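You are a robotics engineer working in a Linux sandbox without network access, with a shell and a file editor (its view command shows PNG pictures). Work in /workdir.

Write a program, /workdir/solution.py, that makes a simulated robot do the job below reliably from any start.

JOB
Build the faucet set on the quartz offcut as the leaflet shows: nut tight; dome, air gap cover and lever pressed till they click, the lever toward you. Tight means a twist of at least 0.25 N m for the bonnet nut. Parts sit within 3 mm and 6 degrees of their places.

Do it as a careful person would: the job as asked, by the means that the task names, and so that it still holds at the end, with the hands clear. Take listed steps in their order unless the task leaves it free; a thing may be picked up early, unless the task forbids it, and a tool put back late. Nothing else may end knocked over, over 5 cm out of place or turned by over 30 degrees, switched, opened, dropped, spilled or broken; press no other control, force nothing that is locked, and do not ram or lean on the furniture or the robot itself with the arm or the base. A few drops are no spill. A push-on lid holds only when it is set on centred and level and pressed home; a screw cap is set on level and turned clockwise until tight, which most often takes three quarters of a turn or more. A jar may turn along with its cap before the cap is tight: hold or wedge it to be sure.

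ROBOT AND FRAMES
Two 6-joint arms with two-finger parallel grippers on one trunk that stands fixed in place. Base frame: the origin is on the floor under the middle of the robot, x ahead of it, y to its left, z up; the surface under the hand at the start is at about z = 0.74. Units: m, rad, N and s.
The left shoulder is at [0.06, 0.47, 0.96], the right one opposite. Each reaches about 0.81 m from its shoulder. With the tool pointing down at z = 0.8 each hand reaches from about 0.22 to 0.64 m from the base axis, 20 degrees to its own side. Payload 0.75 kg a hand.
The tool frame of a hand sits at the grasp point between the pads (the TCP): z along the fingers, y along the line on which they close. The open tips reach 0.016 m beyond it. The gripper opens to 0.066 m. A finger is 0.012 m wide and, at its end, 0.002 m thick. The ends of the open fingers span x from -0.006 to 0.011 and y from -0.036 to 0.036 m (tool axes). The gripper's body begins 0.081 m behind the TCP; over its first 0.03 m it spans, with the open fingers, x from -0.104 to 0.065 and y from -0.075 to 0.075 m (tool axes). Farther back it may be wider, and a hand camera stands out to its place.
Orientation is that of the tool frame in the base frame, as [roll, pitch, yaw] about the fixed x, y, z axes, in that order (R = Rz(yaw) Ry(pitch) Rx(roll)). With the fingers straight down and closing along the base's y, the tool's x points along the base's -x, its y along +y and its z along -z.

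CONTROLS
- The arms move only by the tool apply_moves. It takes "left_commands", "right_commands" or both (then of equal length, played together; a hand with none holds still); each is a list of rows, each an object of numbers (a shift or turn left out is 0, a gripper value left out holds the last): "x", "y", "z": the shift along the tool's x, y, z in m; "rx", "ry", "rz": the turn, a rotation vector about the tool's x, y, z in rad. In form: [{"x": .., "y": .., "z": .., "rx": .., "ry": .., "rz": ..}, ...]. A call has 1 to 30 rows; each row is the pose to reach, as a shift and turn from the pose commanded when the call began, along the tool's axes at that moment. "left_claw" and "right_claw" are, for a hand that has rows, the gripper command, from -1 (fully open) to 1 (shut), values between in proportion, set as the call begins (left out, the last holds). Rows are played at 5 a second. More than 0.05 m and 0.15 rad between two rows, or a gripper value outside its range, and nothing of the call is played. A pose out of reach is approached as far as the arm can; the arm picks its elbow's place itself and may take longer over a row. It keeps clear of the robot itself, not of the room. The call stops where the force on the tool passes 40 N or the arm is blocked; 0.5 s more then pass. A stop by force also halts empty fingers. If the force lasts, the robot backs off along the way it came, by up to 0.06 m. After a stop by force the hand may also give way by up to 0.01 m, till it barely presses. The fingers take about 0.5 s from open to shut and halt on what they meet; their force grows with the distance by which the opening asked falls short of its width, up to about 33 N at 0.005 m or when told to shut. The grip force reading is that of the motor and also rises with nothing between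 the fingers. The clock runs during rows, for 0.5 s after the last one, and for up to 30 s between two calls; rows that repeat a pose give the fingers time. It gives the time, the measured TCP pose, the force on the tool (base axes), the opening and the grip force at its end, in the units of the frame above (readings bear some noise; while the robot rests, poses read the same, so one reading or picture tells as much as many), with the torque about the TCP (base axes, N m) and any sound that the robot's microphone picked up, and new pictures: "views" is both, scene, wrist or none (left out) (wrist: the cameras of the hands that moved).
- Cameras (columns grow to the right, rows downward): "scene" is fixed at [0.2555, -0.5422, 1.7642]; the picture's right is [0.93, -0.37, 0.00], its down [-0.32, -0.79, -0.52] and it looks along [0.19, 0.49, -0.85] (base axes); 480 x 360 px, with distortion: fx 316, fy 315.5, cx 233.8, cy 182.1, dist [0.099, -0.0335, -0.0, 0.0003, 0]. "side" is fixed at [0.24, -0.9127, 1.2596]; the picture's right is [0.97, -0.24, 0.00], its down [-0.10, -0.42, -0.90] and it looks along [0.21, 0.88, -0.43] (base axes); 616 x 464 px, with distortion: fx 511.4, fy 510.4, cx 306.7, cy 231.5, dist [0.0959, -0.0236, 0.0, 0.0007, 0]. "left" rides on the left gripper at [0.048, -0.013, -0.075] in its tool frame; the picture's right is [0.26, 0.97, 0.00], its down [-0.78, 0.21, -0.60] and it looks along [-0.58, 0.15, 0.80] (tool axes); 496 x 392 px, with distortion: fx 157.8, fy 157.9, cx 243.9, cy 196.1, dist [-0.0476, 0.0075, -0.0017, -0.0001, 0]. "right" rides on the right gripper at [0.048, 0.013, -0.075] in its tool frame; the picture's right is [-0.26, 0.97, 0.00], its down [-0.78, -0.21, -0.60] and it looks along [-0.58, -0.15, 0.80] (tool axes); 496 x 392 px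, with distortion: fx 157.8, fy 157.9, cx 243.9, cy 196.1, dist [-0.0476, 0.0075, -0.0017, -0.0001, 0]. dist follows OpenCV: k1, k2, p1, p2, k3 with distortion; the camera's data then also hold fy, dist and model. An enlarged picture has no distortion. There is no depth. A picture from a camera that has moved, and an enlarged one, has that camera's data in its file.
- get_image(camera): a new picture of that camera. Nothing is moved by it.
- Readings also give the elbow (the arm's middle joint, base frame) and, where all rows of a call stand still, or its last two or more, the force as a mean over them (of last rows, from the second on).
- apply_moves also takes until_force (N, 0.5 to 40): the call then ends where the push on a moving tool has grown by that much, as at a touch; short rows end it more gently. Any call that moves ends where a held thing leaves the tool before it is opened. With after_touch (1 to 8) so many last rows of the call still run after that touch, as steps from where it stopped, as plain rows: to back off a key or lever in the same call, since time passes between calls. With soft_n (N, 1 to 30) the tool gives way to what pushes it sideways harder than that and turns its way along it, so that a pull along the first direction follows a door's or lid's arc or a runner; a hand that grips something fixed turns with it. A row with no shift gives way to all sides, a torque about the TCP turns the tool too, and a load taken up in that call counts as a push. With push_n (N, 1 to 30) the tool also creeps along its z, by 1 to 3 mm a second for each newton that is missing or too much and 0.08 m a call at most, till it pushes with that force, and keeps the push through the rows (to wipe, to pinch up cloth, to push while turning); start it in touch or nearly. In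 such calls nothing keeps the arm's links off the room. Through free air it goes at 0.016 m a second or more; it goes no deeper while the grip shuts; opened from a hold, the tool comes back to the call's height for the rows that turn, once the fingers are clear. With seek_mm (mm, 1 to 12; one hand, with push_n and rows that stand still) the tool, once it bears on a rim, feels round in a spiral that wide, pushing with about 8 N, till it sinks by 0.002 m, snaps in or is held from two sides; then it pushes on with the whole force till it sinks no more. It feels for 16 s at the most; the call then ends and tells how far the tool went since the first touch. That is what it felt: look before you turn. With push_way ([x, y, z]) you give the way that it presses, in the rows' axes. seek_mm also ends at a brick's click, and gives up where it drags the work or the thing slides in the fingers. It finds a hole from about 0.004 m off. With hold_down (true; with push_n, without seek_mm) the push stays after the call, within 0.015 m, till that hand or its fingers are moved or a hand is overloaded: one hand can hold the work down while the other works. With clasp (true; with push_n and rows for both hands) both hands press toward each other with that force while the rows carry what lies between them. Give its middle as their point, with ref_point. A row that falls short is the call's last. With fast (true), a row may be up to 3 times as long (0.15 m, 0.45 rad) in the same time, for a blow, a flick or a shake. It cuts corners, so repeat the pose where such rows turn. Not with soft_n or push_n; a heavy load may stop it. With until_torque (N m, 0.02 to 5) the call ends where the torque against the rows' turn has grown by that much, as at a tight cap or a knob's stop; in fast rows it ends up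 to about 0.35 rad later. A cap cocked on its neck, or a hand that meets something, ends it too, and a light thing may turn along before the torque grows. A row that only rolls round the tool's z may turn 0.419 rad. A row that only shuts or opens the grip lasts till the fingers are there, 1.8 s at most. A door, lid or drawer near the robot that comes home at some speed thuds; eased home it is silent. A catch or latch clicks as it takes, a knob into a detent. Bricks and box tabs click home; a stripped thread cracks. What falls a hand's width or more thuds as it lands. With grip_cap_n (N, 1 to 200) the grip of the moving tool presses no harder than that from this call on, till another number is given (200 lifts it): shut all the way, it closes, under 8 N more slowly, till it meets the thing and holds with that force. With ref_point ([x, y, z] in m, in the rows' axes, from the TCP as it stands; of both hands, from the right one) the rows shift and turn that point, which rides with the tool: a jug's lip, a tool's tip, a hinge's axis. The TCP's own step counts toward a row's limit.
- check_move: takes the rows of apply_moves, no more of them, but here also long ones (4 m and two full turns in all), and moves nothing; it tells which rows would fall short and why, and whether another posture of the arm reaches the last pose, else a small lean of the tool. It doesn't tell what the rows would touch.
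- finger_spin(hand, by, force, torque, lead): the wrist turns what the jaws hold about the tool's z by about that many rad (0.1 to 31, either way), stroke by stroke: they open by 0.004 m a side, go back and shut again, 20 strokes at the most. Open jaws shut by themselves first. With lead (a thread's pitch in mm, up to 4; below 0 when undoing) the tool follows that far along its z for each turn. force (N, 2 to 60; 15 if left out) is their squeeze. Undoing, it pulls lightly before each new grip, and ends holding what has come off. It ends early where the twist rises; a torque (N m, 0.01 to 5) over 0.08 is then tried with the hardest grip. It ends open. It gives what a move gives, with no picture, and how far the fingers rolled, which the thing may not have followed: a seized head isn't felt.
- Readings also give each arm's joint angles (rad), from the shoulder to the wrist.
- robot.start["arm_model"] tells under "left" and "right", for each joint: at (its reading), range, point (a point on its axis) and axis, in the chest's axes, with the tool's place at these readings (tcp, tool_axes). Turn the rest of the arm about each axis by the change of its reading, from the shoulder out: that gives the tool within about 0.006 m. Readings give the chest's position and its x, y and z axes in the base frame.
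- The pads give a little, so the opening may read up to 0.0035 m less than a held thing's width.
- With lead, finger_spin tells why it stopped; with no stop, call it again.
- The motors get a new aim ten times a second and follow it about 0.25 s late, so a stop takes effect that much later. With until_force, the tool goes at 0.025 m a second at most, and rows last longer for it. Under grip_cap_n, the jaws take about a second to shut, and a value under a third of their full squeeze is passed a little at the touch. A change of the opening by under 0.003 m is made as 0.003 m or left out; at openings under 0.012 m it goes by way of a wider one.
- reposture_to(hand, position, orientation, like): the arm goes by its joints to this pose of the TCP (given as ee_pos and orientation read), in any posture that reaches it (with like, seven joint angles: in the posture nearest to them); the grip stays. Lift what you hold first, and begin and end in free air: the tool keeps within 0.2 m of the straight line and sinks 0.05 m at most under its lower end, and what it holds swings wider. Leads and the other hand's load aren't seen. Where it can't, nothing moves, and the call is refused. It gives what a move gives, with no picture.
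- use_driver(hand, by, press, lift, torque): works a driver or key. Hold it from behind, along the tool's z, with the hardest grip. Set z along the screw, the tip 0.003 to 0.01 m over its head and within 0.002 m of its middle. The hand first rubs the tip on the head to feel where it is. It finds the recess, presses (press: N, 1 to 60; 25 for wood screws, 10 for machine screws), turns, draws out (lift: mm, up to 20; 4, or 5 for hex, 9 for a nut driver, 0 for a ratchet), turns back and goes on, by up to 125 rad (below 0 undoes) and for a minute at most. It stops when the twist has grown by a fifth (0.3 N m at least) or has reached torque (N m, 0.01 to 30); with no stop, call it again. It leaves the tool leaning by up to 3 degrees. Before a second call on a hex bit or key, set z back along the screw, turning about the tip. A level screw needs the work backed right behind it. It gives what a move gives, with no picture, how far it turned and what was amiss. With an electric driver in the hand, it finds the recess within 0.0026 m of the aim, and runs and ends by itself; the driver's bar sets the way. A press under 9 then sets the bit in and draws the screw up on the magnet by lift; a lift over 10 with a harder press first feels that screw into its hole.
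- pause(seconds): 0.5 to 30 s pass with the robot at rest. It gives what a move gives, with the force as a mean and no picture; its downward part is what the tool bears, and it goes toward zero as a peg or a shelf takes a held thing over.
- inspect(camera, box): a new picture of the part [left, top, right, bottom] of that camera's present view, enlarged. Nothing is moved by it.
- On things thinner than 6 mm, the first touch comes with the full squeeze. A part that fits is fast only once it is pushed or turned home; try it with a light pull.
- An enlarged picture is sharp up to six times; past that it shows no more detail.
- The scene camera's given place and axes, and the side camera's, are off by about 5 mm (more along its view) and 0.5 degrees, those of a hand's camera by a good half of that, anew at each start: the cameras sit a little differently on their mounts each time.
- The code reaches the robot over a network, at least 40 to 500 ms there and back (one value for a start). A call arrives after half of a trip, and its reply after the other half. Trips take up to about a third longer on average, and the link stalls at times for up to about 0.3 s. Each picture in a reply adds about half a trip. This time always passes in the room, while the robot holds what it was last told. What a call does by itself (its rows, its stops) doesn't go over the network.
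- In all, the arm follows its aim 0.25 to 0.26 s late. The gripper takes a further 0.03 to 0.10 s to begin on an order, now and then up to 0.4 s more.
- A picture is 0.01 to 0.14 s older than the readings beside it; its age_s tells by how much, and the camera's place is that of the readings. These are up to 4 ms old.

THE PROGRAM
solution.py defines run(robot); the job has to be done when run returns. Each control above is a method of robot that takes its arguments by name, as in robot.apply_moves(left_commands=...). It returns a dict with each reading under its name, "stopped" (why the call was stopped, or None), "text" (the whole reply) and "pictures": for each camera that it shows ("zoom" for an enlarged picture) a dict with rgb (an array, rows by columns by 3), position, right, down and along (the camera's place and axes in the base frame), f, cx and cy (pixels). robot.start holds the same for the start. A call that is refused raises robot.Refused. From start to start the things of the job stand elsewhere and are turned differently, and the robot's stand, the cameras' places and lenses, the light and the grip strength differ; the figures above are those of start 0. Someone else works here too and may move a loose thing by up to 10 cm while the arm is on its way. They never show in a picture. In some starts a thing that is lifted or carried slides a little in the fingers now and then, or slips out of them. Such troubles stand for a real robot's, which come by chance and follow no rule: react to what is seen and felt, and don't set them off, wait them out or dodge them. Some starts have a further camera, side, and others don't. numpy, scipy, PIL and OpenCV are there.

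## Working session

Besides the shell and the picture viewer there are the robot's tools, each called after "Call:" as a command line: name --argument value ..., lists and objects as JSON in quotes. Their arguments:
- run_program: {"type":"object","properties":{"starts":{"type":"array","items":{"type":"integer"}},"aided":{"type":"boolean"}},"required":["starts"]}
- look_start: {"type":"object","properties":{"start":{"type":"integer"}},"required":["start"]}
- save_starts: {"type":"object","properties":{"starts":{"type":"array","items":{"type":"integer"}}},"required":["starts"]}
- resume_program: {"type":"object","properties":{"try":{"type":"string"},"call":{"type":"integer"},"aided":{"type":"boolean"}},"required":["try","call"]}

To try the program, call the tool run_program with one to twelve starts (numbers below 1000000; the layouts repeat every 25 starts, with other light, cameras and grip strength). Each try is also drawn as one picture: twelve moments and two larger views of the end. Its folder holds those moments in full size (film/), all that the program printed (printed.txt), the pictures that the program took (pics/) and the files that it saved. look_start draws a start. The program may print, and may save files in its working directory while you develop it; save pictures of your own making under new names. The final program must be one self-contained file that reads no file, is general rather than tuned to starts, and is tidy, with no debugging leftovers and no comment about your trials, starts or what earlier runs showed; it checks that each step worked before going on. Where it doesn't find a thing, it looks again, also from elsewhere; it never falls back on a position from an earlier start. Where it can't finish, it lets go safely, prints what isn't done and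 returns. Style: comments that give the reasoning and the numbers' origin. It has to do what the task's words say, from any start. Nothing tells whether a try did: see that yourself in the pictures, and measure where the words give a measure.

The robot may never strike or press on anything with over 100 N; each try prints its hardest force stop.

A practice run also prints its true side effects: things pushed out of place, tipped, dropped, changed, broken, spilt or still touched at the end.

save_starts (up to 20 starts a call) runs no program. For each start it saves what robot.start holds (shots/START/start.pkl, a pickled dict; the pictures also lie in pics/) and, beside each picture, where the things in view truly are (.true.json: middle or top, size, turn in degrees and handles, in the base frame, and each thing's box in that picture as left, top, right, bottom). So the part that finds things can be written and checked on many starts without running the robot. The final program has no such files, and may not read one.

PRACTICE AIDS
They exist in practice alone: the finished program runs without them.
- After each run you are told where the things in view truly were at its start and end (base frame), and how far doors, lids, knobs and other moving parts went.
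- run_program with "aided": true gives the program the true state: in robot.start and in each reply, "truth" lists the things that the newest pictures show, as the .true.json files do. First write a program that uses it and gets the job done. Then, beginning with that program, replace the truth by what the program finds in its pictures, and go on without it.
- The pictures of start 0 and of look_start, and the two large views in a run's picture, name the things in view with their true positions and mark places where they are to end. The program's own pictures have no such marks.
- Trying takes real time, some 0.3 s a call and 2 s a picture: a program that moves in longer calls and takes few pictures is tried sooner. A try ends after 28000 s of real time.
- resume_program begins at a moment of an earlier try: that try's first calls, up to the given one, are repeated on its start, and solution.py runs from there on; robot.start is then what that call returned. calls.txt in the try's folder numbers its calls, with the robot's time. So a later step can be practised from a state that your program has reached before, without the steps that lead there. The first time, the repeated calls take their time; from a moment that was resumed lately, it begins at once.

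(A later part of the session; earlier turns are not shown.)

```bash
cd /workdir; cat src/e_arm.py src/j_run.py src/a_geometry.py
```

```text
# ----------------------------------------------------------------------------
# An arm's kinematics, in a frame at its shoulder. The joints are waist,
# shoulder, elbow, forearm roll, wrist pitch and tool roll, with the right
# arm's signs for both arms.
# ----------------------------------------------------------------------------

# From robot.start["arm_model"]: the upper arm runs 0.3 m with a 0.06 m crank.
UPPER, CRANK, FOREARM, HAND = np.hypot(0.3, 0.06), np.arctan2(0.06, 0.3), 0.3, 0.1997
# Joint stiffness (N m a rad), from the lag and the force read in pressing on the table.
STIFFNESS = np.array([43.0, 265, 227, 78, 37, 10.4])
PARKED = np.array([0, -0.45, 1.95, 0, 1.5, 0])      # straight ahead, drawn in, fingers down


def links(q):
    """For joint angles (..., 6): the joints' points and axes, and the tool's pose."""
    waist = spin(Z, q[..., 0])
    fore = waist @ spin(Y, q[..., 1] + q[..., 2])
    rolled = fore @ spin(Z, q[..., 3])
    hand = rolled @ spin(Y, q[..., 4]) @ spin(Z, q[..., 5])
    elbow = UPPER * (waist @ spin(Y, q[..., 1] + CRANK))[..., 2]
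    wrist = elbow + FOREARM * fore[..., 2]
    points = [0 * elbow, 0 * elbow, elbow, wrist, wrist, wrist]
    axes = [waist[..., 2], waist[..., 1], waist[..., 1], fore[..., 2], rolled[..., 1], hand[..., 2]]
    return np.stack(points, -2), np.stack(axes, -2), pose(wrist + HAND * hand[..., 2], hand)


def angles(T):
    """Joint angles for tool poses (..., 4, 4), elbow up and wrist bent down."""
    wrist = T[..., :3, 3] - HAND * T[..., :3, 2]
    bend = np.arccos(np.clip((norm(wrist) ** 2 - UPPER ** 2 - FOREARM ** 2) / (2 * UPPER * FOREARM), -1, 1))
    lean = np.arctan2(norm(wrist[..., :2]), wrist[..., 2]) - np.arctan2(
        FOREARM * np.sin(bend), UPPER + FOREARM * np.cos(bend))
    M = (spin(Z, bearing(wrist)) @ spin(Y, lean + bend)).swapaxes(-1, -2) @ T[..., :3, :3]
    return np.stack([bearing(wrist), lean - CRANK, bend + CRANK, bearing(M[..., 2]),
                     np.arccos(np.clip(M[..., 2, 2], -1, 1)), np.arctan2(M[..., 2, 1], -M[..., 2, 0])], -1)


def pointing(azimuth, tilt, roll=0.0):
    """The tool's axes with the fingers leaning from straight down toward an azimuth."""
    return spin(Z, azimuth) @ spin(Y, np.pi - np.asarray(tilt)) @ spin(Z, roll)


def leverage(q):
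    """Each joint's torque (N m) from the arm's weight, taken as 0.8 kg at the
    elbow, at the wrist and in the middle of the hand."""
    points, axes, T = links(q)
    wrist = points[..., 3, :]
    torque = np.zeros(q.shape)
    for place, joints in (points[..., 2, :], 2), (wrist, 3), ((wrist + T[..., :3, 3]) / 2, 5):
        torque[..., :joints] += np.sum(axes * np.cross(place[..., None, :] - points, -7.85 * Z), -1)[..., :joints]
    return torque


def awkwardness(q):
    """A cost for postures: nothing in the easy range, endless out of bounds.

    The bounds keep 0.1 rad inside the joints' ranges, and away from the
    stretched elbow and the straight wrist, where the arm moves erratically.
    """
    low, easy_low = np.array([[-1.6, -1.2, 0.68, -2.6, 0.22, -2.95], [-1.4, -0.9, 1.05, -1.2, 0.55, -2.5]])
    high, easy_high = np.array([[1.6, 1.12, 2.75, 2.6, 2.09, 2.95], [1.4, 0.95, 2.4, 1.2, 1.85, 2.5]])
    excess = np.maximum(np.maximum((easy_low - q) / (easy_low - low), (q - easy_high) / (high - easy_high)), 0)
    return np.where(excess.max(-1) > 1, np.inf, (excess ** 2).sum(-1))


# ----------------------------------------------------------------------------
# An arm. All poses outside this class are in the slab's frame.
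# ----------------------------------------------------------------------------

class Arm:
    """One arm, moved by its joint angles.

    Two kinds of error are taken out here. The readings are off the truth by
    what `terms` holds, which is found from pictures of the slab and of the
    fingertips. And each joint lags behind its aim, by an amount that depends
    on the way it last moved.
    """

    # The terms: the shoulder's place and turn; offsets of the five joints after
    # the waist; sag of four joints (rad a N m); the camera's shift and turn on
    # its mount. Their spreads follow the task's figures for these errors.
    SPREAD = np.r_[0.1, 0.1, 0.01, 0.004, 0.004, 0.2, 0.008, 0.008, 0.045, 0.045, 0.045,
                   0.0005, 0.0012, 0.003, 0.005, [0.003] * 3, [0.005] * 3]

    def __init__(self, robot, side):
        self.robot, self.side = robot, side
        start = robot.start
        self.root = pose(np.add(start["chest position"], start["arm_model"][side]["point"][1]))
        self.lens, self.clicks = start["pictures"][side], 0
        self.take(start)
        self.mount = inverse(self.root @ self.read) @ Picture(self.lens).T
        self.palm = palm(np.sign(self.mount[1, 3]))
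        self.aim, self.spring, self.grip = self.read, np.zeros(6), WIDEST
        self.sightings, self.tips = [], None
        self.assume(IDENTITY)

    def take(self, reply):
        self.reply = reply
        self.read = inverse(self.root) @ pose(
            reply[self.side + "_ee_pos"], Rotation.from_euler("xyz", reply[self.side + "_orientation"]).as_matrix())
        self.q, self.width = angles(self.read), reply[self.side + "_width"]
        self.clicks += "snap" in str(reply.get("heard"))

    @property
    def parked(self):
        return np.abs(self.q - PARKED).max() < 0.1

    # Calibration

    def assume(self, slab):
        """Starts the calibration from a rough pose of the slab in the base frame."""
        self.expected = np.r_[difference(inverse(slab) @ self.root, IDENTITY), np.zeros(15)]
        self.terms, self.sightings = self.expected, []
        self.covariance = np.diag(self.SPREAD ** 2)

    def reframe(self, slab):
        """Takes a new pose of the slab for the frame."""
        change = np.r_[difference(inverse(slab) @ self.base, IDENTITY) - self.terms[:6], np.zeros(15)]
        self.terms, self.expected = self.terms + change, self.expected + change

    @property
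    def base(self):
        return pose(self.terms[:3], rot(self.terms[3:6]))

    @staticmethod
    def slack(q, terms):
        """True joint angles less those read."""
        return np.r_[0, terms[6:11]] + np.r_[0, terms[11:15], 0] * leverage(q)

    def tool(self, q=None, terms=None):
        """Where the tool truly is at these readings."""
        q, terms = self.q if q is None else q, self.terms if terms is None else terms
        return pose(terms[:3], rot(terms[3:6])) @ links(q + self.slack(q, terms))[2]

    def seat(self, terms):
        """The camera in the tool's frame."""
        return moved(self.mount, terms[15:18], terms[18:])

    def camera(self, q=None):
        return self.tool(q) @ self.seat(self.terms)

    def joints(self, T):
        """The readings at which the tool truly is at T."""
        true = angles(inverse(self.base) @ T)
        return true - self.slack(true - self.slack(true, self.terms), self.terms)

    def learn(self, picture, T, information, tips=False):
        """Adds a fitted pose of the slab (or of the fingertips) and solves for the terms anew."""
        # What the terms leave unexplained: about 0.4 mm and 0.1 degrees at the camera.
        lever = np.eye(6)
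        lever[:3, 3:] = np.cross(np.eye(3), T[:3, 3] - picture.eye).T
        covariance = np.linalg.inv(information) + lever @ np.linalg.inv(doubt(0.4 * MM, 0.002)) @ lever.T
        sighting = picture.q, inverse(picture.T) @ T, np.linalg.cholesky(np.linalg.inv(covariance)).T
        if tips:
            self.tips = sighting
        else:
            self.sightings.append(sighting)

        def misfits(terms):
            rows = [self.tips[2] @ difference(self.seat(terms) @ self.tips[1], IDENTITY)]
            if self.sightings:
                q, seen, scale = map(np.array, zip(*self.sightings))
                slab = self.tool(q, terms) @ self.seat(terms) @ seen
                rows.extend((scale @ np.hstack([slab[:, :3, 3], rotvec(slab)])[..., None])[..., 0])
            return np.array(rows)

        prior = np.diag(self.SPREAD ** -2.0)
        for robust in False, False, True, True:
            misfit = misfits(self.terms)
            J = np.array([(misfits(self.terms + 1e-6 * e) - misfit).ravel() / 1e-6 for e in np.eye(21)]).T
            # A picture that was fitted wrongly loses its say.
            weight = np.repeat(1 / (1 + robust * (norm(misfit) / 4) ** 4), 6)
            self.covariance = np.linalg.inv(prior + J.T @ (weight[:, None] * J))
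            self.terms = self.terms - self.covariance @ (J.T @ (weight * misfit.ravel())
                                                         + prior @ (self.terms - self.expected))

    # Moving

    @staticmethod
    def lag(q, way):
        """Aim less reading for joints that have just moved the given way (rad):
        friction and uncompensated weight, measured over moves in free air."""
        torque = leverage(q)
        half = np.array([0.003, 0.007, 0.010, 0.004, 0.0045, 0.007]) + np.abs(torque) * [0, 0.0005, 0, 0, 0, 0]
        return way * half - torque * [0, 0.0021, 0.002, 0, 0.003, 0]

    def synchronise(self):
        """Makes the commanded pose, from which all rows count, a known one."""
        aim, T = self.read, self.root @ self.read
        self.take(self.robot.reposture_to(hand=self.side, position=T[:3, 3].tolist(),
                                          orientation=Rotation.from_matrix(T[:3, :3]).as_euler("xyz").tolist()))
        self.aim, self.spring = aim, np.zeros(6)

    def play(self, aims, opening=None, may_stop=False, **options):
        """Plays commanded tool poses as rows."""
        if opening is not None:
            self.grip = opening
            options[self.side + "_claw"] = float(np.clip(1 - 2 * opening / WIDEST, -1, 1))
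        while len(aims):
            # A call takes 30 rows, and a rotation vector flips at half a turn.
            rows = inverse(self.aim) @ aims[:30]
            rows = rows[:max(1, np.cumprod(norm(rotvec(rows)) < 2.8).sum())]
            batch, aims = aims[:len(rows)], aims[len(rows):]
            options[self.side + "_commands"] = [dict(zip(("x", "y", "z", "rx", "ry", "rz"), row)) for row in
                                                np.hstack([rows[:, :3, 3], rotvec(rows)]).tolist()]
            self.take(self.robot.apply_moves(**options))
            # After a stop the robot takes the measured pose for the commanded one.
            self.aim = batch[-1]
            if self.reply["stopped"]:
                self.aim, self.spring = self.read, np.zeros(6)
                if may_stop:
                    return
                raise Trouble(self.reply["stopped"])

    def follow(self, corners, speed=0.2, force=(0, 0, 0), rest=0, **options):
        """Goes through the given readings, along straight lines in joint space.

        The joints are springs: aiming past a pose by just their deflections
        gives the tool a chosen force there (N) without tipping it.
        """
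        q, aim = self.q, angles(self.aim)
        # More than twice the friction is a push on something, which isn't to build up.
        lag, path = np.clip(aim - q - self.spring, self.lag(q, -2), self.lag(q, 2)), []
        for corner in corners:
            step = corner - q
            way = np.sign(step)
            # A joint that already pulls harder than expected keeps its pull over
            # a small step; one that hardly has to move isn't reversed.
            gap = self.lag(corner, way) - lag
            lag = lag + gap * np.clip(np.abs(step) / np.where(gap * way > 0, 0.0015, 0.04), 0, 1)
            self.spring = self.deflection(corner, force)
            goal = corner + lag + self.spring
            probe = links(np.linspace(aim, goal, 9))[2]
            turns = norm(rotvec(inverse(probe[:-1]) @ probe[1:]))
            # Five rows a second; a row may turn 0.15 rad.
            count = 8 * max(norm(np.diff(probe[:, :3, 3], axis=0)).max() * 5 / speed, turns.max() / min(0.13, speed))
            path.extend(np.linspace(aim, goal, 1 + max(1, int(np.ceil(count))))[1:])
            q, aim = corner, goal
        self.play(links(np.array(path + [aim] * rest))[2], **options)

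    def bear(self, force=(0, 0, 0), twist=(0, 0, 0), way=0):
        """Bears on what the tool touches with a force and a twist. Only joints
        that are given a way to move are pulled against their friction, which
        counts toward the 40 N stop."""
        self.spring = self.deflection(self.q, force, twist)
        aim, goal = angles(self.aim), self.q + self.lag(self.q, way) + self.spring
        rows = 2 + int(norm(difference(links(goal)[2], self.aim) * [1, 1, 1, 0.1, 0.1, 0.1]) / 0.012)
        self.play(links(np.vstack([np.linspace(aim, goal, rows)[1:], goal]))[2], may_stop=True)

    def deflection(self, q, force, twist=(0, 0, 0)):
        points, axes, T = links(q)
        return (np.cross(axes, apply(T, PAD) - points) @ (force @ self.base[:3, :3]) + axes @ (twist @ self.base[:3, :3])) / STIFFNESS

    def line(self, T):
        """Readings along the straight way from here to T, a centimetre or 6 degrees apart."""
        here = self.tool()
        way = difference(T, here)
        steps = np.linspace(0, 1, 2 + int(max(norm(way[:3]) / 0.01, norm(way[3:]) / 0.1)))[1:, None]
        return self.joints(moved(here, steps * way[:3], steps * way[3:]))

    def settle(self, T, within=1 * MM, tries=5):
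        """Repeats a move till the tool is at T; upright, twice the error is allowed."""
        for _ in range(tries):
            if norm(difference(T, self.tool()) * [1, 1, 0.5, 0.05, 0.05, 0.05]) < within:
                return True
            self.follow([self.joints(T)], speed=0.04, rest=1)
        return False

    def set_grip(self, opening, rows=3, **options):
        self.play(np.array([self.aim] * rows), opening, **options)

    # Seeing

    def find_tips(self):
        """Ties the camera to the open fingertips."""
        picture = self.look(apply(self.tool(), [3 * MM, 0, 5 * MM]), 0.04)
        picture.T, picture.scene = self.mount, []
        T, information = fit([picture], TIPS, IDENTITY, doubt(3 * MM, 0.005), (16, 10, 6, 3, 1.5))
        note("tips", picture, [(TIPS, T)], support=picture.support(TIPS, T), off=difference(T, IDENTITY) * 1000)
        self.learn(picture, T, information, tips=True)

    def look(self, point, radius):
        """An enlarged picture round a point, posed by the calibration."""
        x = apply(inverse(self.camera()), point)
        flat = x[:2] / max(x[2], 0.01)
        k1, k2 = self.lens["dist"][:2]
        square = min(flat @ flat, 4)
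        size = np.array(self.lens["rgb"].shape[1::-1])
        middle = flat * (1 + k1 * square + k2 * square ** 2) * self.lens["f"] + [self.lens["cx"], self.lens["cy"]]
        # Past six times there is no more detail.
        half = size * np.clip(radius / norm(x) * (1 + square) ** 0.75 * self.lens["f"] / size[1], 1 / 12, 1 / 2)
        middle = np.clip(middle, half, size - half)
        box = np.r_[middle - half, middle + half].round().astype(int).tolist()
        picture = Picture(self.robot.inspect(camera=self.side, box=box)["pictures"]["zoom"])
        # The joints creep on at rest, so the picture's own place is the latest reading.
        self.read = pose((inverse(self.root) @ picture.T @ inverse(self.mount))[:3, 3], self.read[:3, :3])
        picture.q = self.q = angles(self.read)
        picture.T = self.camera()
        picture.scene = [(fingers(round(self.width / MM)), self.tool())]
        return picture


def run(robot):
    hands = Hands(robot)
    try:
        hands.prepare()
        for part in hands.parts:
            hands.mount(part)
        hands.review()
        print("The faucet set is built.")
    except (Trouble, robot.Refused) as trouble:
        print(f"Stopped: {trouble}.")
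        print("Not done:", ", ".join(part.name for part in hands.parts if not part.mounted) or "the last check")
    hands.withdraw()
from collections import namedtuple
from contextlib import suppress
from functools import cached_property, lru_cache, partial
from itertools import islice, pairwise

import cv2
import numpy as np
from scipy.spatial import ConvexHull, cKDTree
from scipy.spatial.transform import Rotation

MM = 0.001
DEG = np.pi / 180
X, Y, Z = np.eye(3)
IDENTITY = np.eye(4)


class Trouble(Exception):
    """A step didn't work out."""


# ----------------------------------------------------------------------------
# Poses: 4x4 matrices, in metres
# ----------------------------------------------------------------------------

def rot(vector):
    vector = np.asarray(vector, float)
    return Rotation.from_rotvec(vector.reshape(-1, 3)).as_matrix().reshape(vector.shape + (3,))


def spin(axis, angles):
    """Turns by any number of angles about one unit axis."""
    angles, K = np.asarray(angles)[..., None, None], np.cross(np.eye(3), axis)
    return np.eye(3) + np.sin(angles) * K + (1 - np.cos(angles)) * (K @ K)


def rotvec(R):
    return Rotation.from_matrix(R[..., :3, :3]).as_rotvec()


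def pose(p=(0, 0, 0), R=np.eye(3)):
    T = np.zeros(np.broadcast_shapes(np.shape(p)[:-1], np.shape(R)[:-2]) + (4, 4))
    T[..., :3, :3], T[..., :3, 3], T[..., 3, 3] = R, p, 1
    return T


def inverse(T):
    R = T[..., :3, :3].swapaxes(-1, -2)
    return pose(-(R @ T[..., :3, 3:])[..., 0], R)


def apply(T, points):
    return np.asarray(points) @ T[:3, :3].T + T[:3, 3]


def moved(T, shift=(0, 0, 0), turn=(0, 0, 0)):
    """T shifted, and turned about its own origin, both along the outer axes."""
    return pose(T[..., :3, 3] + shift, rot(turn) @ T[..., :3, :3])


def orbit(T, point, turn):
    """T turned about a point, by a rotation vector."""
    return pose(point, rot(turn)) @ pose(-np.asarray(point)) @ T


def difference(A, B):
    """The shift and turn that bring B to A, as six numbers."""
    return np.r_[A[:3, 3] - B[:3, 3], rotvec(A[:3, :3] @ B[:3, :3].T)]


def norm(v):
    return np.linalg.norm(v, axis=-1)


def unit(v):
    v = np.asarray(v, float)
    return v / np.maximum(norm(v)[..., None], 1e-12)


def wrap(angle):
    return (angle + np.pi) % (2 * np.pi) - np.pi


def bearing(v):
    return np.arctan2(v[..., 1], v[..., 0])


def swing(a, b):
    """The smallest turn, as a rotation vector, that brings direction a to b."""
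    axis = np.cross(a, b)
    if norm(axis) < 1e-9:
        return np.pi * unit(np.cross(a, [0.6, 0.8, 0.1])) * (np.dot(a, b) < 0)
    return unit(axis) * np.arctan2(norm(axis), np.dot(a, b))


def angle_between(a, b):
    return np.arccos(np.clip(np.sum(unit(a) * unit(b), -1), -1, 1))
```

```bash
cd /workdir; cat src/f_parts.py src/g_plan.py
```

```text
# ----------------------------------------------------------------------------
# The parts: where they go and how they can be held
# ----------------------------------------------------------------------------

YAWS = np.arange(-165, 181, 15) * DEG
TILTS = np.array([-45, -30, -15, 0, 12, 22, 30, 37, 44, 51, 58, 70, 90, 110]) * DEG
TIP_CORNERS = np.array([(x, 0, FINGER_CUTS[0][0]) for x in FINGER_CUTS[0][1]]) * MM

# A way to hold a part: the tool's pose in the part's frame, the spot between
# the fingers that is put on the part, the widths shut and open, a cost, and
# whether it is firm enough to fit the part with.
Grasp = namedtuple("Grasp", "pose pad width opening cost firm", defaults=[True])
# A round stretch of a part that the fingers can close on.
Band = namedtuple("Band", "centre axis radius")


def floor(points):
    """The height of the board or the table under each point."""
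    x, y = points[..., 0] / MM, points[..., 1] / MM
    on_board = (x > BOARD_X[0]) & (x < BOARD_X[1]) & (y > BOARD_Y[0]) & (y < BOARD_Y[1])
    return np.where(on_board, BOARD_TOP, TABLE_TOP) * MM


def raised(T, height):
    return moved(T, np.asarray(height)[..., None] * Z)


def overreach(poses):
    """How high a part has to be let go for the fingertips to stay 1 mm above its seat."""
    lowest = (poses[..., 2, :3] @ TIP_CORNERS.T).min(-1) + poses[..., 2, 3]
    return np.where(lowest < -0.1 * MM, MM - lowest, 0)


def band(centre, axis, radius):
    return Band(np.array(centre) * MM, unit(axis), radius * MM)


def grasps_on(shape, band, R, pad, cost, firm=True, spare=16):
    """The grasp with the tool's axes R on a band, as a list: empty if the hand,
    open or shut, would touch another bit of the part."""
    G, width = pose(band.centre - R @ pad, R), round(2 * band.radius / MM)
    opening = min(width + spare, round(WIDEST / MM))
    rest = shape.cloud[norm(np.cross(shape.cloud - band.centre, band.axis)) > band.radius + 0.8 * MM]
    room = min(gap(palm(1).solids + palm(-1).solids, G, shape.cloud, 6 * MM),
               *(gap(fingers(w).solids, G, rest, 6 * MM) for w in (width, opening)))
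    return [Grasp(G, pad, 2 * band.radius, opening * MM, cost + 1 - room / (6 * MM), firm)] if room > 1.5 * MM else []


class Part:
    """A loose part. Lengths are given in mm.

    seat: its origin's place in the finished set.
    entry, clear: the heights of its origin at which it meets what it fits on,
        and at which it passes over everything there.
    holds: bands round its axis, as (height, radius, how far the fingertips may
        reach below the part's bottom).
    limbs: further bands, good enough to carry or turn it by.
    facing: "keyed" if it goes on one way round only, "swivels" if it can be
        turned afterward; a round part has none.
    press: the push (N) that the hand gives it before letting go.
    top: for a part that clicks, its top's height and the opening with which
        both fingertips land on that top.
    weight, centre: about what it weighs (N), and where.
    """

    def __init__(self, name, shape, seat, entry, holds, clear=None, limbs=(), facing=None, press=4, top=None, weight=0,
                 centre=(0, 0, 0)):
        self.name, self.shape, self.facing, self.press = name, shape, facing, press
        self.seat, self.entry, self.clear = pose(np.array(seat) * MM), entry * MM, (clear or entry) * MM
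        self.weight, self.centre = weight, np.array(centre) * MM
        self.bands = [band((0, 0, height), Z, radius) for height, radius, _ in holds] + list(limbs)
        # Its pose; whether that is certain; whether it has clicked or is tight; whether it is finished.
        self.T, self.sure, self.fast, self.mounted = None, False, False, False

        self.grasps = []
        for hold, (height, _, under) in zip(self.bands, holds):
            for tilt in TILTS:
                # The grip's middle lies between the fingertip's lowest corner
                # and the pad's middle, as far up as the room below allows.
                corner = TIP_CORNERS[0] + ramp(tilt, -0.1, 0.1) * (TIP_CORNERS[1] - TIP_CORNERS[0])
                depth = (corner - PAD) @ [np.sin(tilt), 0, np.cos(tilt)]
                share = min(1, (height + under) * MM / max(depth, 1e-6))
                for R in pointing(YAWS, tilt):
                    self.grasps += grasps_on(shape, hold, R, corner + share * (PAD - corner), 0.6 * (1 - share) + 0.4 * (tilt < 0))
        # Once mounted, the spout is best turned by the far end of its tube.
        self.handles = self.grasps + [grasp for yaw in (0, np.pi) for R in pointing(yaw, TILTS) if shape is SPOUT
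                                      for grasp in grasps_on(shape, limbs[-1], R, PAD, -0.5, spare=24)]
        self.presses = [grasp for tilt in TILTS[5:10] for R in pointing(YAWS, tilt) if top
                        for grasp in grasps_on(shape, band((0, 0, top[0] + 4), Z, top[1] / 2), R, TIP_CORNERS[1], 0, spare=0)]

    @property
    def middle(self):
        return apply(self.T, self.shape.middle)

    @property
    def lift(self):
        """How far it has to rise to be off any stand that it may be on."""
        if self.on_post(self.T):
            return max(self.clear + 12 * MM - self.T[2, 3], 0.01)
        return 0.05 if self.shape is SPOUT else 0.03

    def on_post(self, T):
        """Whether, at the pose T, it is upright over its seat."""
        return norm((T - self.seat)[:2, 3]) < 8 * MM and T[2, 2] > np.cos(20 * DEG) and T[2, 3] > self.seat[2, 3] - 0.012

    def rests(self):
        """The ways it stands or lies by itself on a flat top: poses over the origin."""
        turns = {SPOUT: [rot(-15.2 * DEG * Y)], PUMP: [rot(side * 98 * DEG * X) for side in (1, -1)]}.get(self.shape, [np.eye(3)])
        if self.shape in (CARTRIDGE, COVER) and abs(self.T[2, 2]) < 0.5:      # it may also stay on the side it lies on
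            turns.append(rot(swing(self.T[:3, 2], self.T[:3, 2] * [1, 1, 0])) @ self.T[:3, :3])
        return [pose(-np.r_[(R @ self.shape.middle)[:2], (self.shape.hull @ R[2]).min()], R) for R in turns]


def kit():
    """The parts in the leaflet's order."""
    thin = [(2, 27, 4), (2, 27, 0)]
    tube = [band((x, 0, 11.1 - 0.37 * x), (1, 0, -0.37), 10) for x in (-55, -68, -82, -145)]
    handle = [band((x, 0, 15.5 - 0.16 * x), (1, 0, -0.16), 8.1) for x in (-35, -55, -75)]
    return [
        Part("base ring", BASE_RING, (0, 0, 0), 76, [(4, 29, 3), (4, 29, -0.5)]),
        Part("lower bearing ring", BEARING_RING, (0, 0, 9.8), 76, thin),
        Part("spout", SPOUT, (0, 0, 13.8), 76, [(45, 27, 0)], limbs=tube, facing="swivels", press=15, weight=2,
             centre=(-65, 0, 38)),
        Part("upper bearing ring", BEARING_RING, (0, 0, 61.8), 76, thin),
        Part("cartridge", CARTRIDGE, (0, 0, 51), 76, [(49, 12.45, 0), (28, 17.35, 0)], facing="keyed", press=12,
             weight=0.4, centre=(0, 0, 28)),
        Part("nut", NUT, (0, 0, 74), 86, [(16, 26.35, 0)], clear=124),
        Part("dome", DOME, (0, 0, 90.5), 106, [(6, 26.2, -1)], clear=124, press=24, top=(14, 33)),
        Part("lever", LEVER, (0, 0, 105), 124, [(16, 19.5, -2)], limbs=handle, facing="keyed", press=24, top=(24.6, 16),
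             weight=0.8, centre=(-18, 0, 17)),
        Part("air gap cover", COVER, (0, SIDE, 1.5), 42, [(40, 22.5, 0), (30, 22.5, 0)], press=24, top=(52, 16),
             weight=0.5, centre=(0, 0, 30)),
        Part("soap pump", PUMP, (0, -SIDE, -30.5), 14, [(84, 12.9, 0), (55, 12.9, 0)], limbs=[band((0, 0, 35), Z, 5.6)],
             facing="swivels", press=10, weight=0.5, centre=(-3, 0, 62))]


# ----------------------------------------------------------------------------
# The workplace: what stands in the way, ways round it, and plans to bring a
# part to its seat
# ----------------------------------------------------------------------------

# A carry: by which arm and grasp, where to, and whether that is the seat.
Leg = namedtuple("Leg", "arm grasp site final")


class Workplace:
    def __init__(self, robot):
        self.robot = robot
        self.arms = [Arm(robot, "left"), Arm(robot, "right")]
        self.parts = kit()
        self.leaflet = [(LEAFLET, pose(y * Y)) for y in (-0.2, 0.2)]     # till it is found: wherever it may be
        # The part in a hand: which, its pose in the tool's frame, and the grasp that was aimed at.
        self.held, self.hold, self.grasp, self.holder = None, None, None, None

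    def scene(self, without=None):
        """Everything solid, as (shape, pose)."""
        parts = [(part.shape, part.T) for part in self.parts if part.T is not None and part is not without]
        return [(SLAB, IDENTITY), (STANDS, IDENTITY)] + self.leaflet + parts

    def cloud(self, without=None):
        return np.vstack([apply(T, shape.cloud) for shape, T in self.scene(without)])

    @staticmethod
    def headroom(arm, tools, opening=WIDEST):
        """How far the hand is above the board or the table, and off the robot's own base."""
        corners = np.vstack([fingers(round(opening / MM)).hull[::12], arm.palm.hull[::4]]
                            + [hull.corners for hull in arm.palm.solids + fingers(round(opening / MM), 2).solids])
        points = corners @ tools[..., :3, :3].swapaxes(-1, -2) + tools[..., None, :3, 3]
        # By check_move, the arm keeps the hand beyond x = 0.2 m or above z = 0.85 m.
        x, _, z = np.moveaxis(apply(arm.root @ inverse(arm.base), points), -1, 0)
        return np.minimum(points[..., 2] - floor(points), np.maximum(x - 0.205, z - 0.855)).min(-1)

    @staticmethod
    def room(arm, tool, cloud, opening=WIDEST, limit=0.04):
        """How far the hand is from the nearest point of the cloud."""
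        return gap(fingers(round(opening / MM)).solids + arm.palm.solids, tool, cloud, limit)

    def travel(self, arm, goal, opening=None):
        """Goes to a posture, raising the arm at the shoulder as far as it takes
        to pass over everything."""
        for other in self.arms:
            if other is not arm and not other.parked and goal is not PARKED:
                self.travel(other, PARKED)
        cloud = self.cloud(self.held)
        tree = cKDTree(cloud)

        def clearances(q):
            tools = arm.tool(q)
            room = np.minimum([self.room(arm, tool, cloud, max(arm.width, opening or 0)) for tool in tools], self.headroom(arm, tools))
            if self.held and arm is self.holder:
                points = np.array([apply(tool @ self.hold, self.held.shape.cloud[::5]) for tool in tools])
                room = np.minimum(room, np.minimum(tree.query(points, distance_upper_bound=0.05)[0],
                                                   points[..., 2] - floor(points)).min(1))
            return room

        # The ends may be tight; elsewhere 25 mm cover the lag and corners cut.
        ends = np.array([arm.q, goal])
        tight, places = clearances(ends), arm.tool(ends)[:, :3, 3]
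        routes = []
        for height in -1, 0.06, 0.11, 0.16, 0.21, 0.27:
            tops = ends.copy()
            tops[:, 1] -= np.maximum(height - places[:, 2], 0) / norm((places - arm.base[:3, 3])[:, :2])
            corners = np.array([ends[0], tops[0], tops[1], ends[1]])
            q = np.vstack([np.linspace(a, b, 2 + int(np.abs((b - a) * [1, 1, 1, 0.4, 0.4, 0.4]).max() / 0.025))
                           for a, b in zip(corners, corners[1:])])
            away = norm(arm.tool(q)[:, None, :3, 3] - places)
            shortfall = (np.minimum((tight - 3 * MM + 0.25 * away).min(1), 25 * MM) - clearances(q)).max()
            routes.append((shortfall, [c for before, c in zip(corners, corners[1:]) if np.any(c != before)]))
            if shortfall <= 0:
                break
        arm.follow(min(routes, key=lambda route: route[0])[1] or [goal], rest=1, opening=opening)
        if np.abs(arm.q - goal).max() > 0.1:
            raise Trouble(f"the {arm.side} arm falls short")

    def viewpoints(self, arm, point, distances, slants=(0, 20, 40, 55)):
        """Postures, best first, from which the hand camera sees a point past its
        fingers: it does along the tool's z."""
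        azimuth = bearing(point - arm.base[:3, 3])
        distance, slant, turn, roll = (grid.ravel() for grid in np.meshgrid(
            distances, np.array(slants) * DEG, np.arange(-90, 91, 30) * DEG, [0, -0.8, 0.8]))
        R = pointing(azimuth + turn, slant - 0.1, roll)
        eyes = point - distance[:, None] * (R @ unit([-0.1, 0, 1]))
        tools = pose(eyes - R @ arm.mount[:3, 3], R)
        q = arm.joints(tools)
        cost = awkwardness(q) + 0.1 * np.abs(turn) + 0.1 * np.abs(roll) + distance
        cloud = self.cloud(self.held)
        for k in np.argsort(cost):
            if (np.isfinite(cost[k]) and self.headroom(arm, tools[k]) > 0.04 and self.room(arm, tools[k], cloud) > 0.035
                    and unhidden(eyes[k], point[None], self.leaflet)[0]):
                yield q[k]

    def stagings(self, part):
        """Free places to set a part down for a new grip: near the middle of each
        arm's reach, and between the two, where the other arm can take over."""
        tree = cKDTree(self.cloud(part)[:, :2])
        spots = np.array([(x, y, 0) for x in (-205, -100, -40, 20) for y in range(-400, 401, 40)]) * MM
        spots[:, 2] = floor(spots)
        poses = []
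        for anchor in apply(self.arms[1].base @ inverse(self.arms[1].root), [(0.34, 0, 0), (0.42, 0.3, 0), (0.42, -0.3, 0)]):
            found = 0
            for spot in spots[np.argsort(norm((spots - anchor)[:, :2]))]:
                free = []
                for T in (pose(spot, spin(Z, yaw)) @ rest for rest in part.rests() for yaw in YAWS):
                    points = apply(T, part.shape.cloud[::7])
                    low = points[points[:, 2] < spot[2] + 14 * MM]
                    margin = low[:, None] + 8 * MM * np.array([X, -X, Y, -Y])
                    if (tree.query(points[:, :2])[0].min() > 25 * MM and np.all(floor(margin) == spot[2])
                            and low[:, 0].min() > TABLE_EDGE * MM + 0.03):
                        free.append(T)
                poses += free
                found += bool(free)
                if found == 2:
                    break
        return poses

    def efforts(self, arm, tools, rise, opening):
        """The awkwardness of tool poses and of lifting from them; endless where
        the hand would be in the table."""
        effort = np.full(len(tools), np.inf)
        for rows in np.array_split(np.flatnonzero(tools[:, 2, 2] < 0.2), 1 + len(tools) // 3000):
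            effort[rows] = awkwardness(arm.joints(tools[rows]))
            rows = rows[np.isfinite(effort[rows])]
            effort[rows] = (effort[rows] + awkwardness(arm.joints(raised(tools[rows], rise[rows])))) / 2
            effort[rows[self.headroom(arm, tools[rows], opening) < -0.7 * MM]] = np.inf
        return effort + 0.4 * angle_between(tools[:, :3, 2], -Z) ** 2

    def makeshifts(self, part):
        """Grasps for a part that lies badly, far off or hemmed in: on any of its
        bands and up to 22 degrees askew. They only serve to fetch it."""
        R = pointing(*(grid.ravel() for grid in np.meshgrid(YAWS, TILTS[4:11], np.arange(-90, 91, 15) * DEG)))
        cloud, grasps = self.cloud(part), []
        cloud = cloud[norm(cloud - part.middle) < 0.3]
        for hold in part.bands * bool(part.weight):
            askew = np.abs(R[:, :, 1] @ part.T[:3, :3] @ hold.axis)
            for pad in PAD, PINCH:
                tools, opening = pose(apply(part.T, hold.centre) - R @ pad, R), min(2 * hold.radius + 0.012, WIDEST)
                for arm in self.arms:
                    cost = self.efforts(arm, tools, np.full(len(R), part.lift), opening) + 8 * askew ** 2 + 4 * R[:, 2, 1] ** 2
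                    good = (grasp for k in np.argsort(cost) if cost[k] < np.inf and askew[k] < 0.38
                            and self.room(arm, tools[k], cloud, opening, 6 * MM) > MM
                            for grasp in grasps_on(part.shape, hold, part.T[:3, :3].T @ R[k], pad, 1.5 + 16 * askew[k] ** 2, False, 12))
                    grasps += islice(good, 12)
        return grasps

    def plan(self, part, shunned=(), direct=True):
        """The first leg of the cheapest way to the seat, if there is one with up to
        two stops for a new grip. A part in the hand starts out with the grip as it is."""
        grasps = part.grasps + ([self.grasp._replace(pose=inverse(self.hold))] if self.held else [])
        cost, leg = self.search(part, grasps, [], shunned, direct)
        # A leg costs 2, so a stop can only pay against a dearer plan.
        if cost > 4.5:
            grasps = grasps if self.held else grasps + self.makeshifts(part)
            cost, leg = self.search(part, grasps, self.stagings(part), shunned, direct)
        return leg

    def search(self, part, grasps, stagings, shunned, direct):
        """Reach is worked out for all grasps at all sites at once. Collisions take
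        longer, so only the plan in the lead is checked for them, till one stays
        in the lead."""
        poses, pads, widths, openings, costs, firm = map(np.array, zip(*grasps))
        yaws = [0] if part.facing == "keyed" else YAWS
        sites = np.array([self.holder.tool() @ self.hold if self.held else part.T]
                         + [part.seat @ pose(R=spin(Z, yaw)) for yaw in yaws] + stagings)
        final = np.arange(1, 1 + len(yaws))
        rise = np.full(len(sites), part.lift)
        rise[final] = part.clear - part.seat[2, 3] + 12 * MM
        drop = overreach(poses) * firm * (np.arange(len(sites)) > 0)[:, None]
        # Round parts give the same tool pose many times over; each is judged once.
        keys = (sites.swapaxes(1, 2) @ np.sin(np.arange(16) ** 2).reshape(4, 4)).reshape(-1, 16) @ poses.reshape(-1, 16).T
        _, first, same = np.unique((keys + drop).round(11), return_index=True, return_inverse=True)
        same = same.reshape(keys.shape)

        def tools(k):
            s, g = divmod(first[k], len(grasps))
            return raised(sites[s] @ poses[g], drop[s, g])

        chunks = np.array_split(np.arange(len(first)), 1 + len(first) // 10000)
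        cost = np.array([np.concatenate([self.efforts(arm, tools(k), rise[first[k] // len(grasps)], openings.max())
                                         for k in chunks])[same] for arm in self.arms]) + costs / 2
        # A pinch hardly resists turning about the line between the fingertips.
        offset = part.centre - (poses[:, :3, :3] @ pads[..., None])[..., 0] - poses[:, :3, 3]
        cost += (part.weight * (sites[:, 2, :3] @ np.cross(poses[:, :3, 1], offset).T) / 0.015) ** 2
        cost[:, final] += np.where(firm, 0, np.inf)
        if part.facing == "swivels":
            cost[:, final] += (0.6 * (np.abs(yaws) > 0.01) + 0.6 * np.abs(yaws))[:, None]
        starts = sites[0] @ poses
        cost[:, 0] += 4 * starts[:, 2, 1] ** 2       # the fingers come down best when they close level
        for arm, tool in shunned:
            cost[self.arms.index(arm), 0] += 1.5 * (norm(rotvec(inverse(starts) @ tool)) < 20 * DEG)
        checked = set()
        if self.held:
            a = self.arms.index(self.holder)
            cost[:, 0] = np.inf
            cost[a, 0, -1] = 0
            checked.add((a, same[0, -1]))

        # What the part will rest on is left out: the fingertips are meant to come close to it.
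        cloud = self.cloud(part)
        aside = norm(cloud[:, :2] - part.seat[:2, 3])
        tree = cKDTree(cloud[(aside > 0.035) & (cloud[:, 2] > MM)])
        cloud = cloud[(aside > 0.05) | (cloud[:, 2] > max(part.seat[2, 3], 0) + MM)]
        for s in final:
            cost[:, s] += np.inf if tree.query(apply(sites[s], part.shape.cloud))[0].min() < 8 * MM else 0

        while True:
            total, legs = self.cheapest(cost, final, direct)
            fresh = {(a, same[s, g]): g for a, g, *ends in legs for s in ends if (a, same[s, g]) not in checked}
            if not legs:
                return total, None
            if not fresh:
                note("   plan", legs=[(self.arms[a].side, "" if firm[g] else "makeshift", int(np.arccos(-(sites[s0] @ poses[g])[2, 2]) / DEG), int(np.arccos(-(sites[s1] @ poses[g])[2, 2]) / DEG), (sites[s1][:2, 3] * 1000).round().tolist(), int(bearing(sites[s1][:3, 0]) / DEG), round(cost[a, s0, g], 1), round(cost[a, s1, g], 1)) for a, g, s0, s1 in legs])
                a, g, _, s = legs[0]
                return total, Leg(self.arms[a], grasps[g], sites[s], s in final)
            for (a, k), g in fresh.items():
                near = cloud[norm(cloud - apply(tools(k), -0.08 * Z)) < 0.2]
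                room = min(self.room(self.arms[a], raised(tools(k), h), near, w, 6 * MM)
                           for h, w in ((0, widths[g]), (0, openings[g]), (0.015, openings[g]), (0.035, openings[g])))
                cost[a, same == k] += np.inf if room < -0.5 * MM else 3 * (1 - room / (6 * MM)) ** 2
            checked |= set(fresh)

    @staticmethod
    def cheapest(cost, final, direct):
        """The least cost and its legs (arm, grasp, from, to), for costs by arm, site and grasp; site 0 is the start."""
        best, least = [], np.inf
        resting, history = np.r_[0, np.full(cost.shape[1] - 1, np.inf)], []
        for _ in range(3):
            taking = resting[:, None] + cost
            origin = taking.argmin(1)
            arriving = (taking.min(1)[:, None] + cost + 2).transpose(1, 0, 2).reshape(cost.shape[1], -1)
            history.append((origin, arriving.argmin(1)))
            resting = arriving.min(1)
            if resting[final].min() < least and (direct or len(history) > 1):
                site, least, best = final[resting[final].argmin()], resting[final].min(), []
                for origin, choice in reversed(history):
                    a, g = divmod(choice[site], cost.shape[2])
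                    best.insert(0, (a, g, origin[a, g], site))
                    site = origin[a, g]
            resting[:final[-1] + 1] = np.inf
        return least, best

    def sweep(self, part, grasps, turn):
        """The arm and grasp that can turn a mounted part farthest about its axis,
        up to the given turn, and how far that is."""
        steps = np.linspace(0, turn, 2 + int(abs(turn) / (5 * DEG)))
        tools = (part.T @ pose(R=spin(Z, steps)))[:, None] @ np.array([grasp.pose for grasp in grasps])
        cloud, choices = self.cloud(part), []
        for arm in self.arms:
            effort = awkwardness(arm.joints(tools)).T
            for g, count in enumerate(np.cumprod(effort < 0.9, 1).sum(1)):
                if count > 1:
                    choices.append((effort[g, :count].mean() + grasps[g].cost - count / 4, arm, g, count))
        for _, arm, g, count in sorted(choices, key=lambda choice: choice[0]):
            if all(self.room(arm, tool, cloud, grasps[g].opening, 6 * MM) > 3 * MM for tool in tools[:count, g]):
                return arm, grasps[g], steps[count - 1]
        raise Trouble(f"no hand can turn the {part.name}")
```

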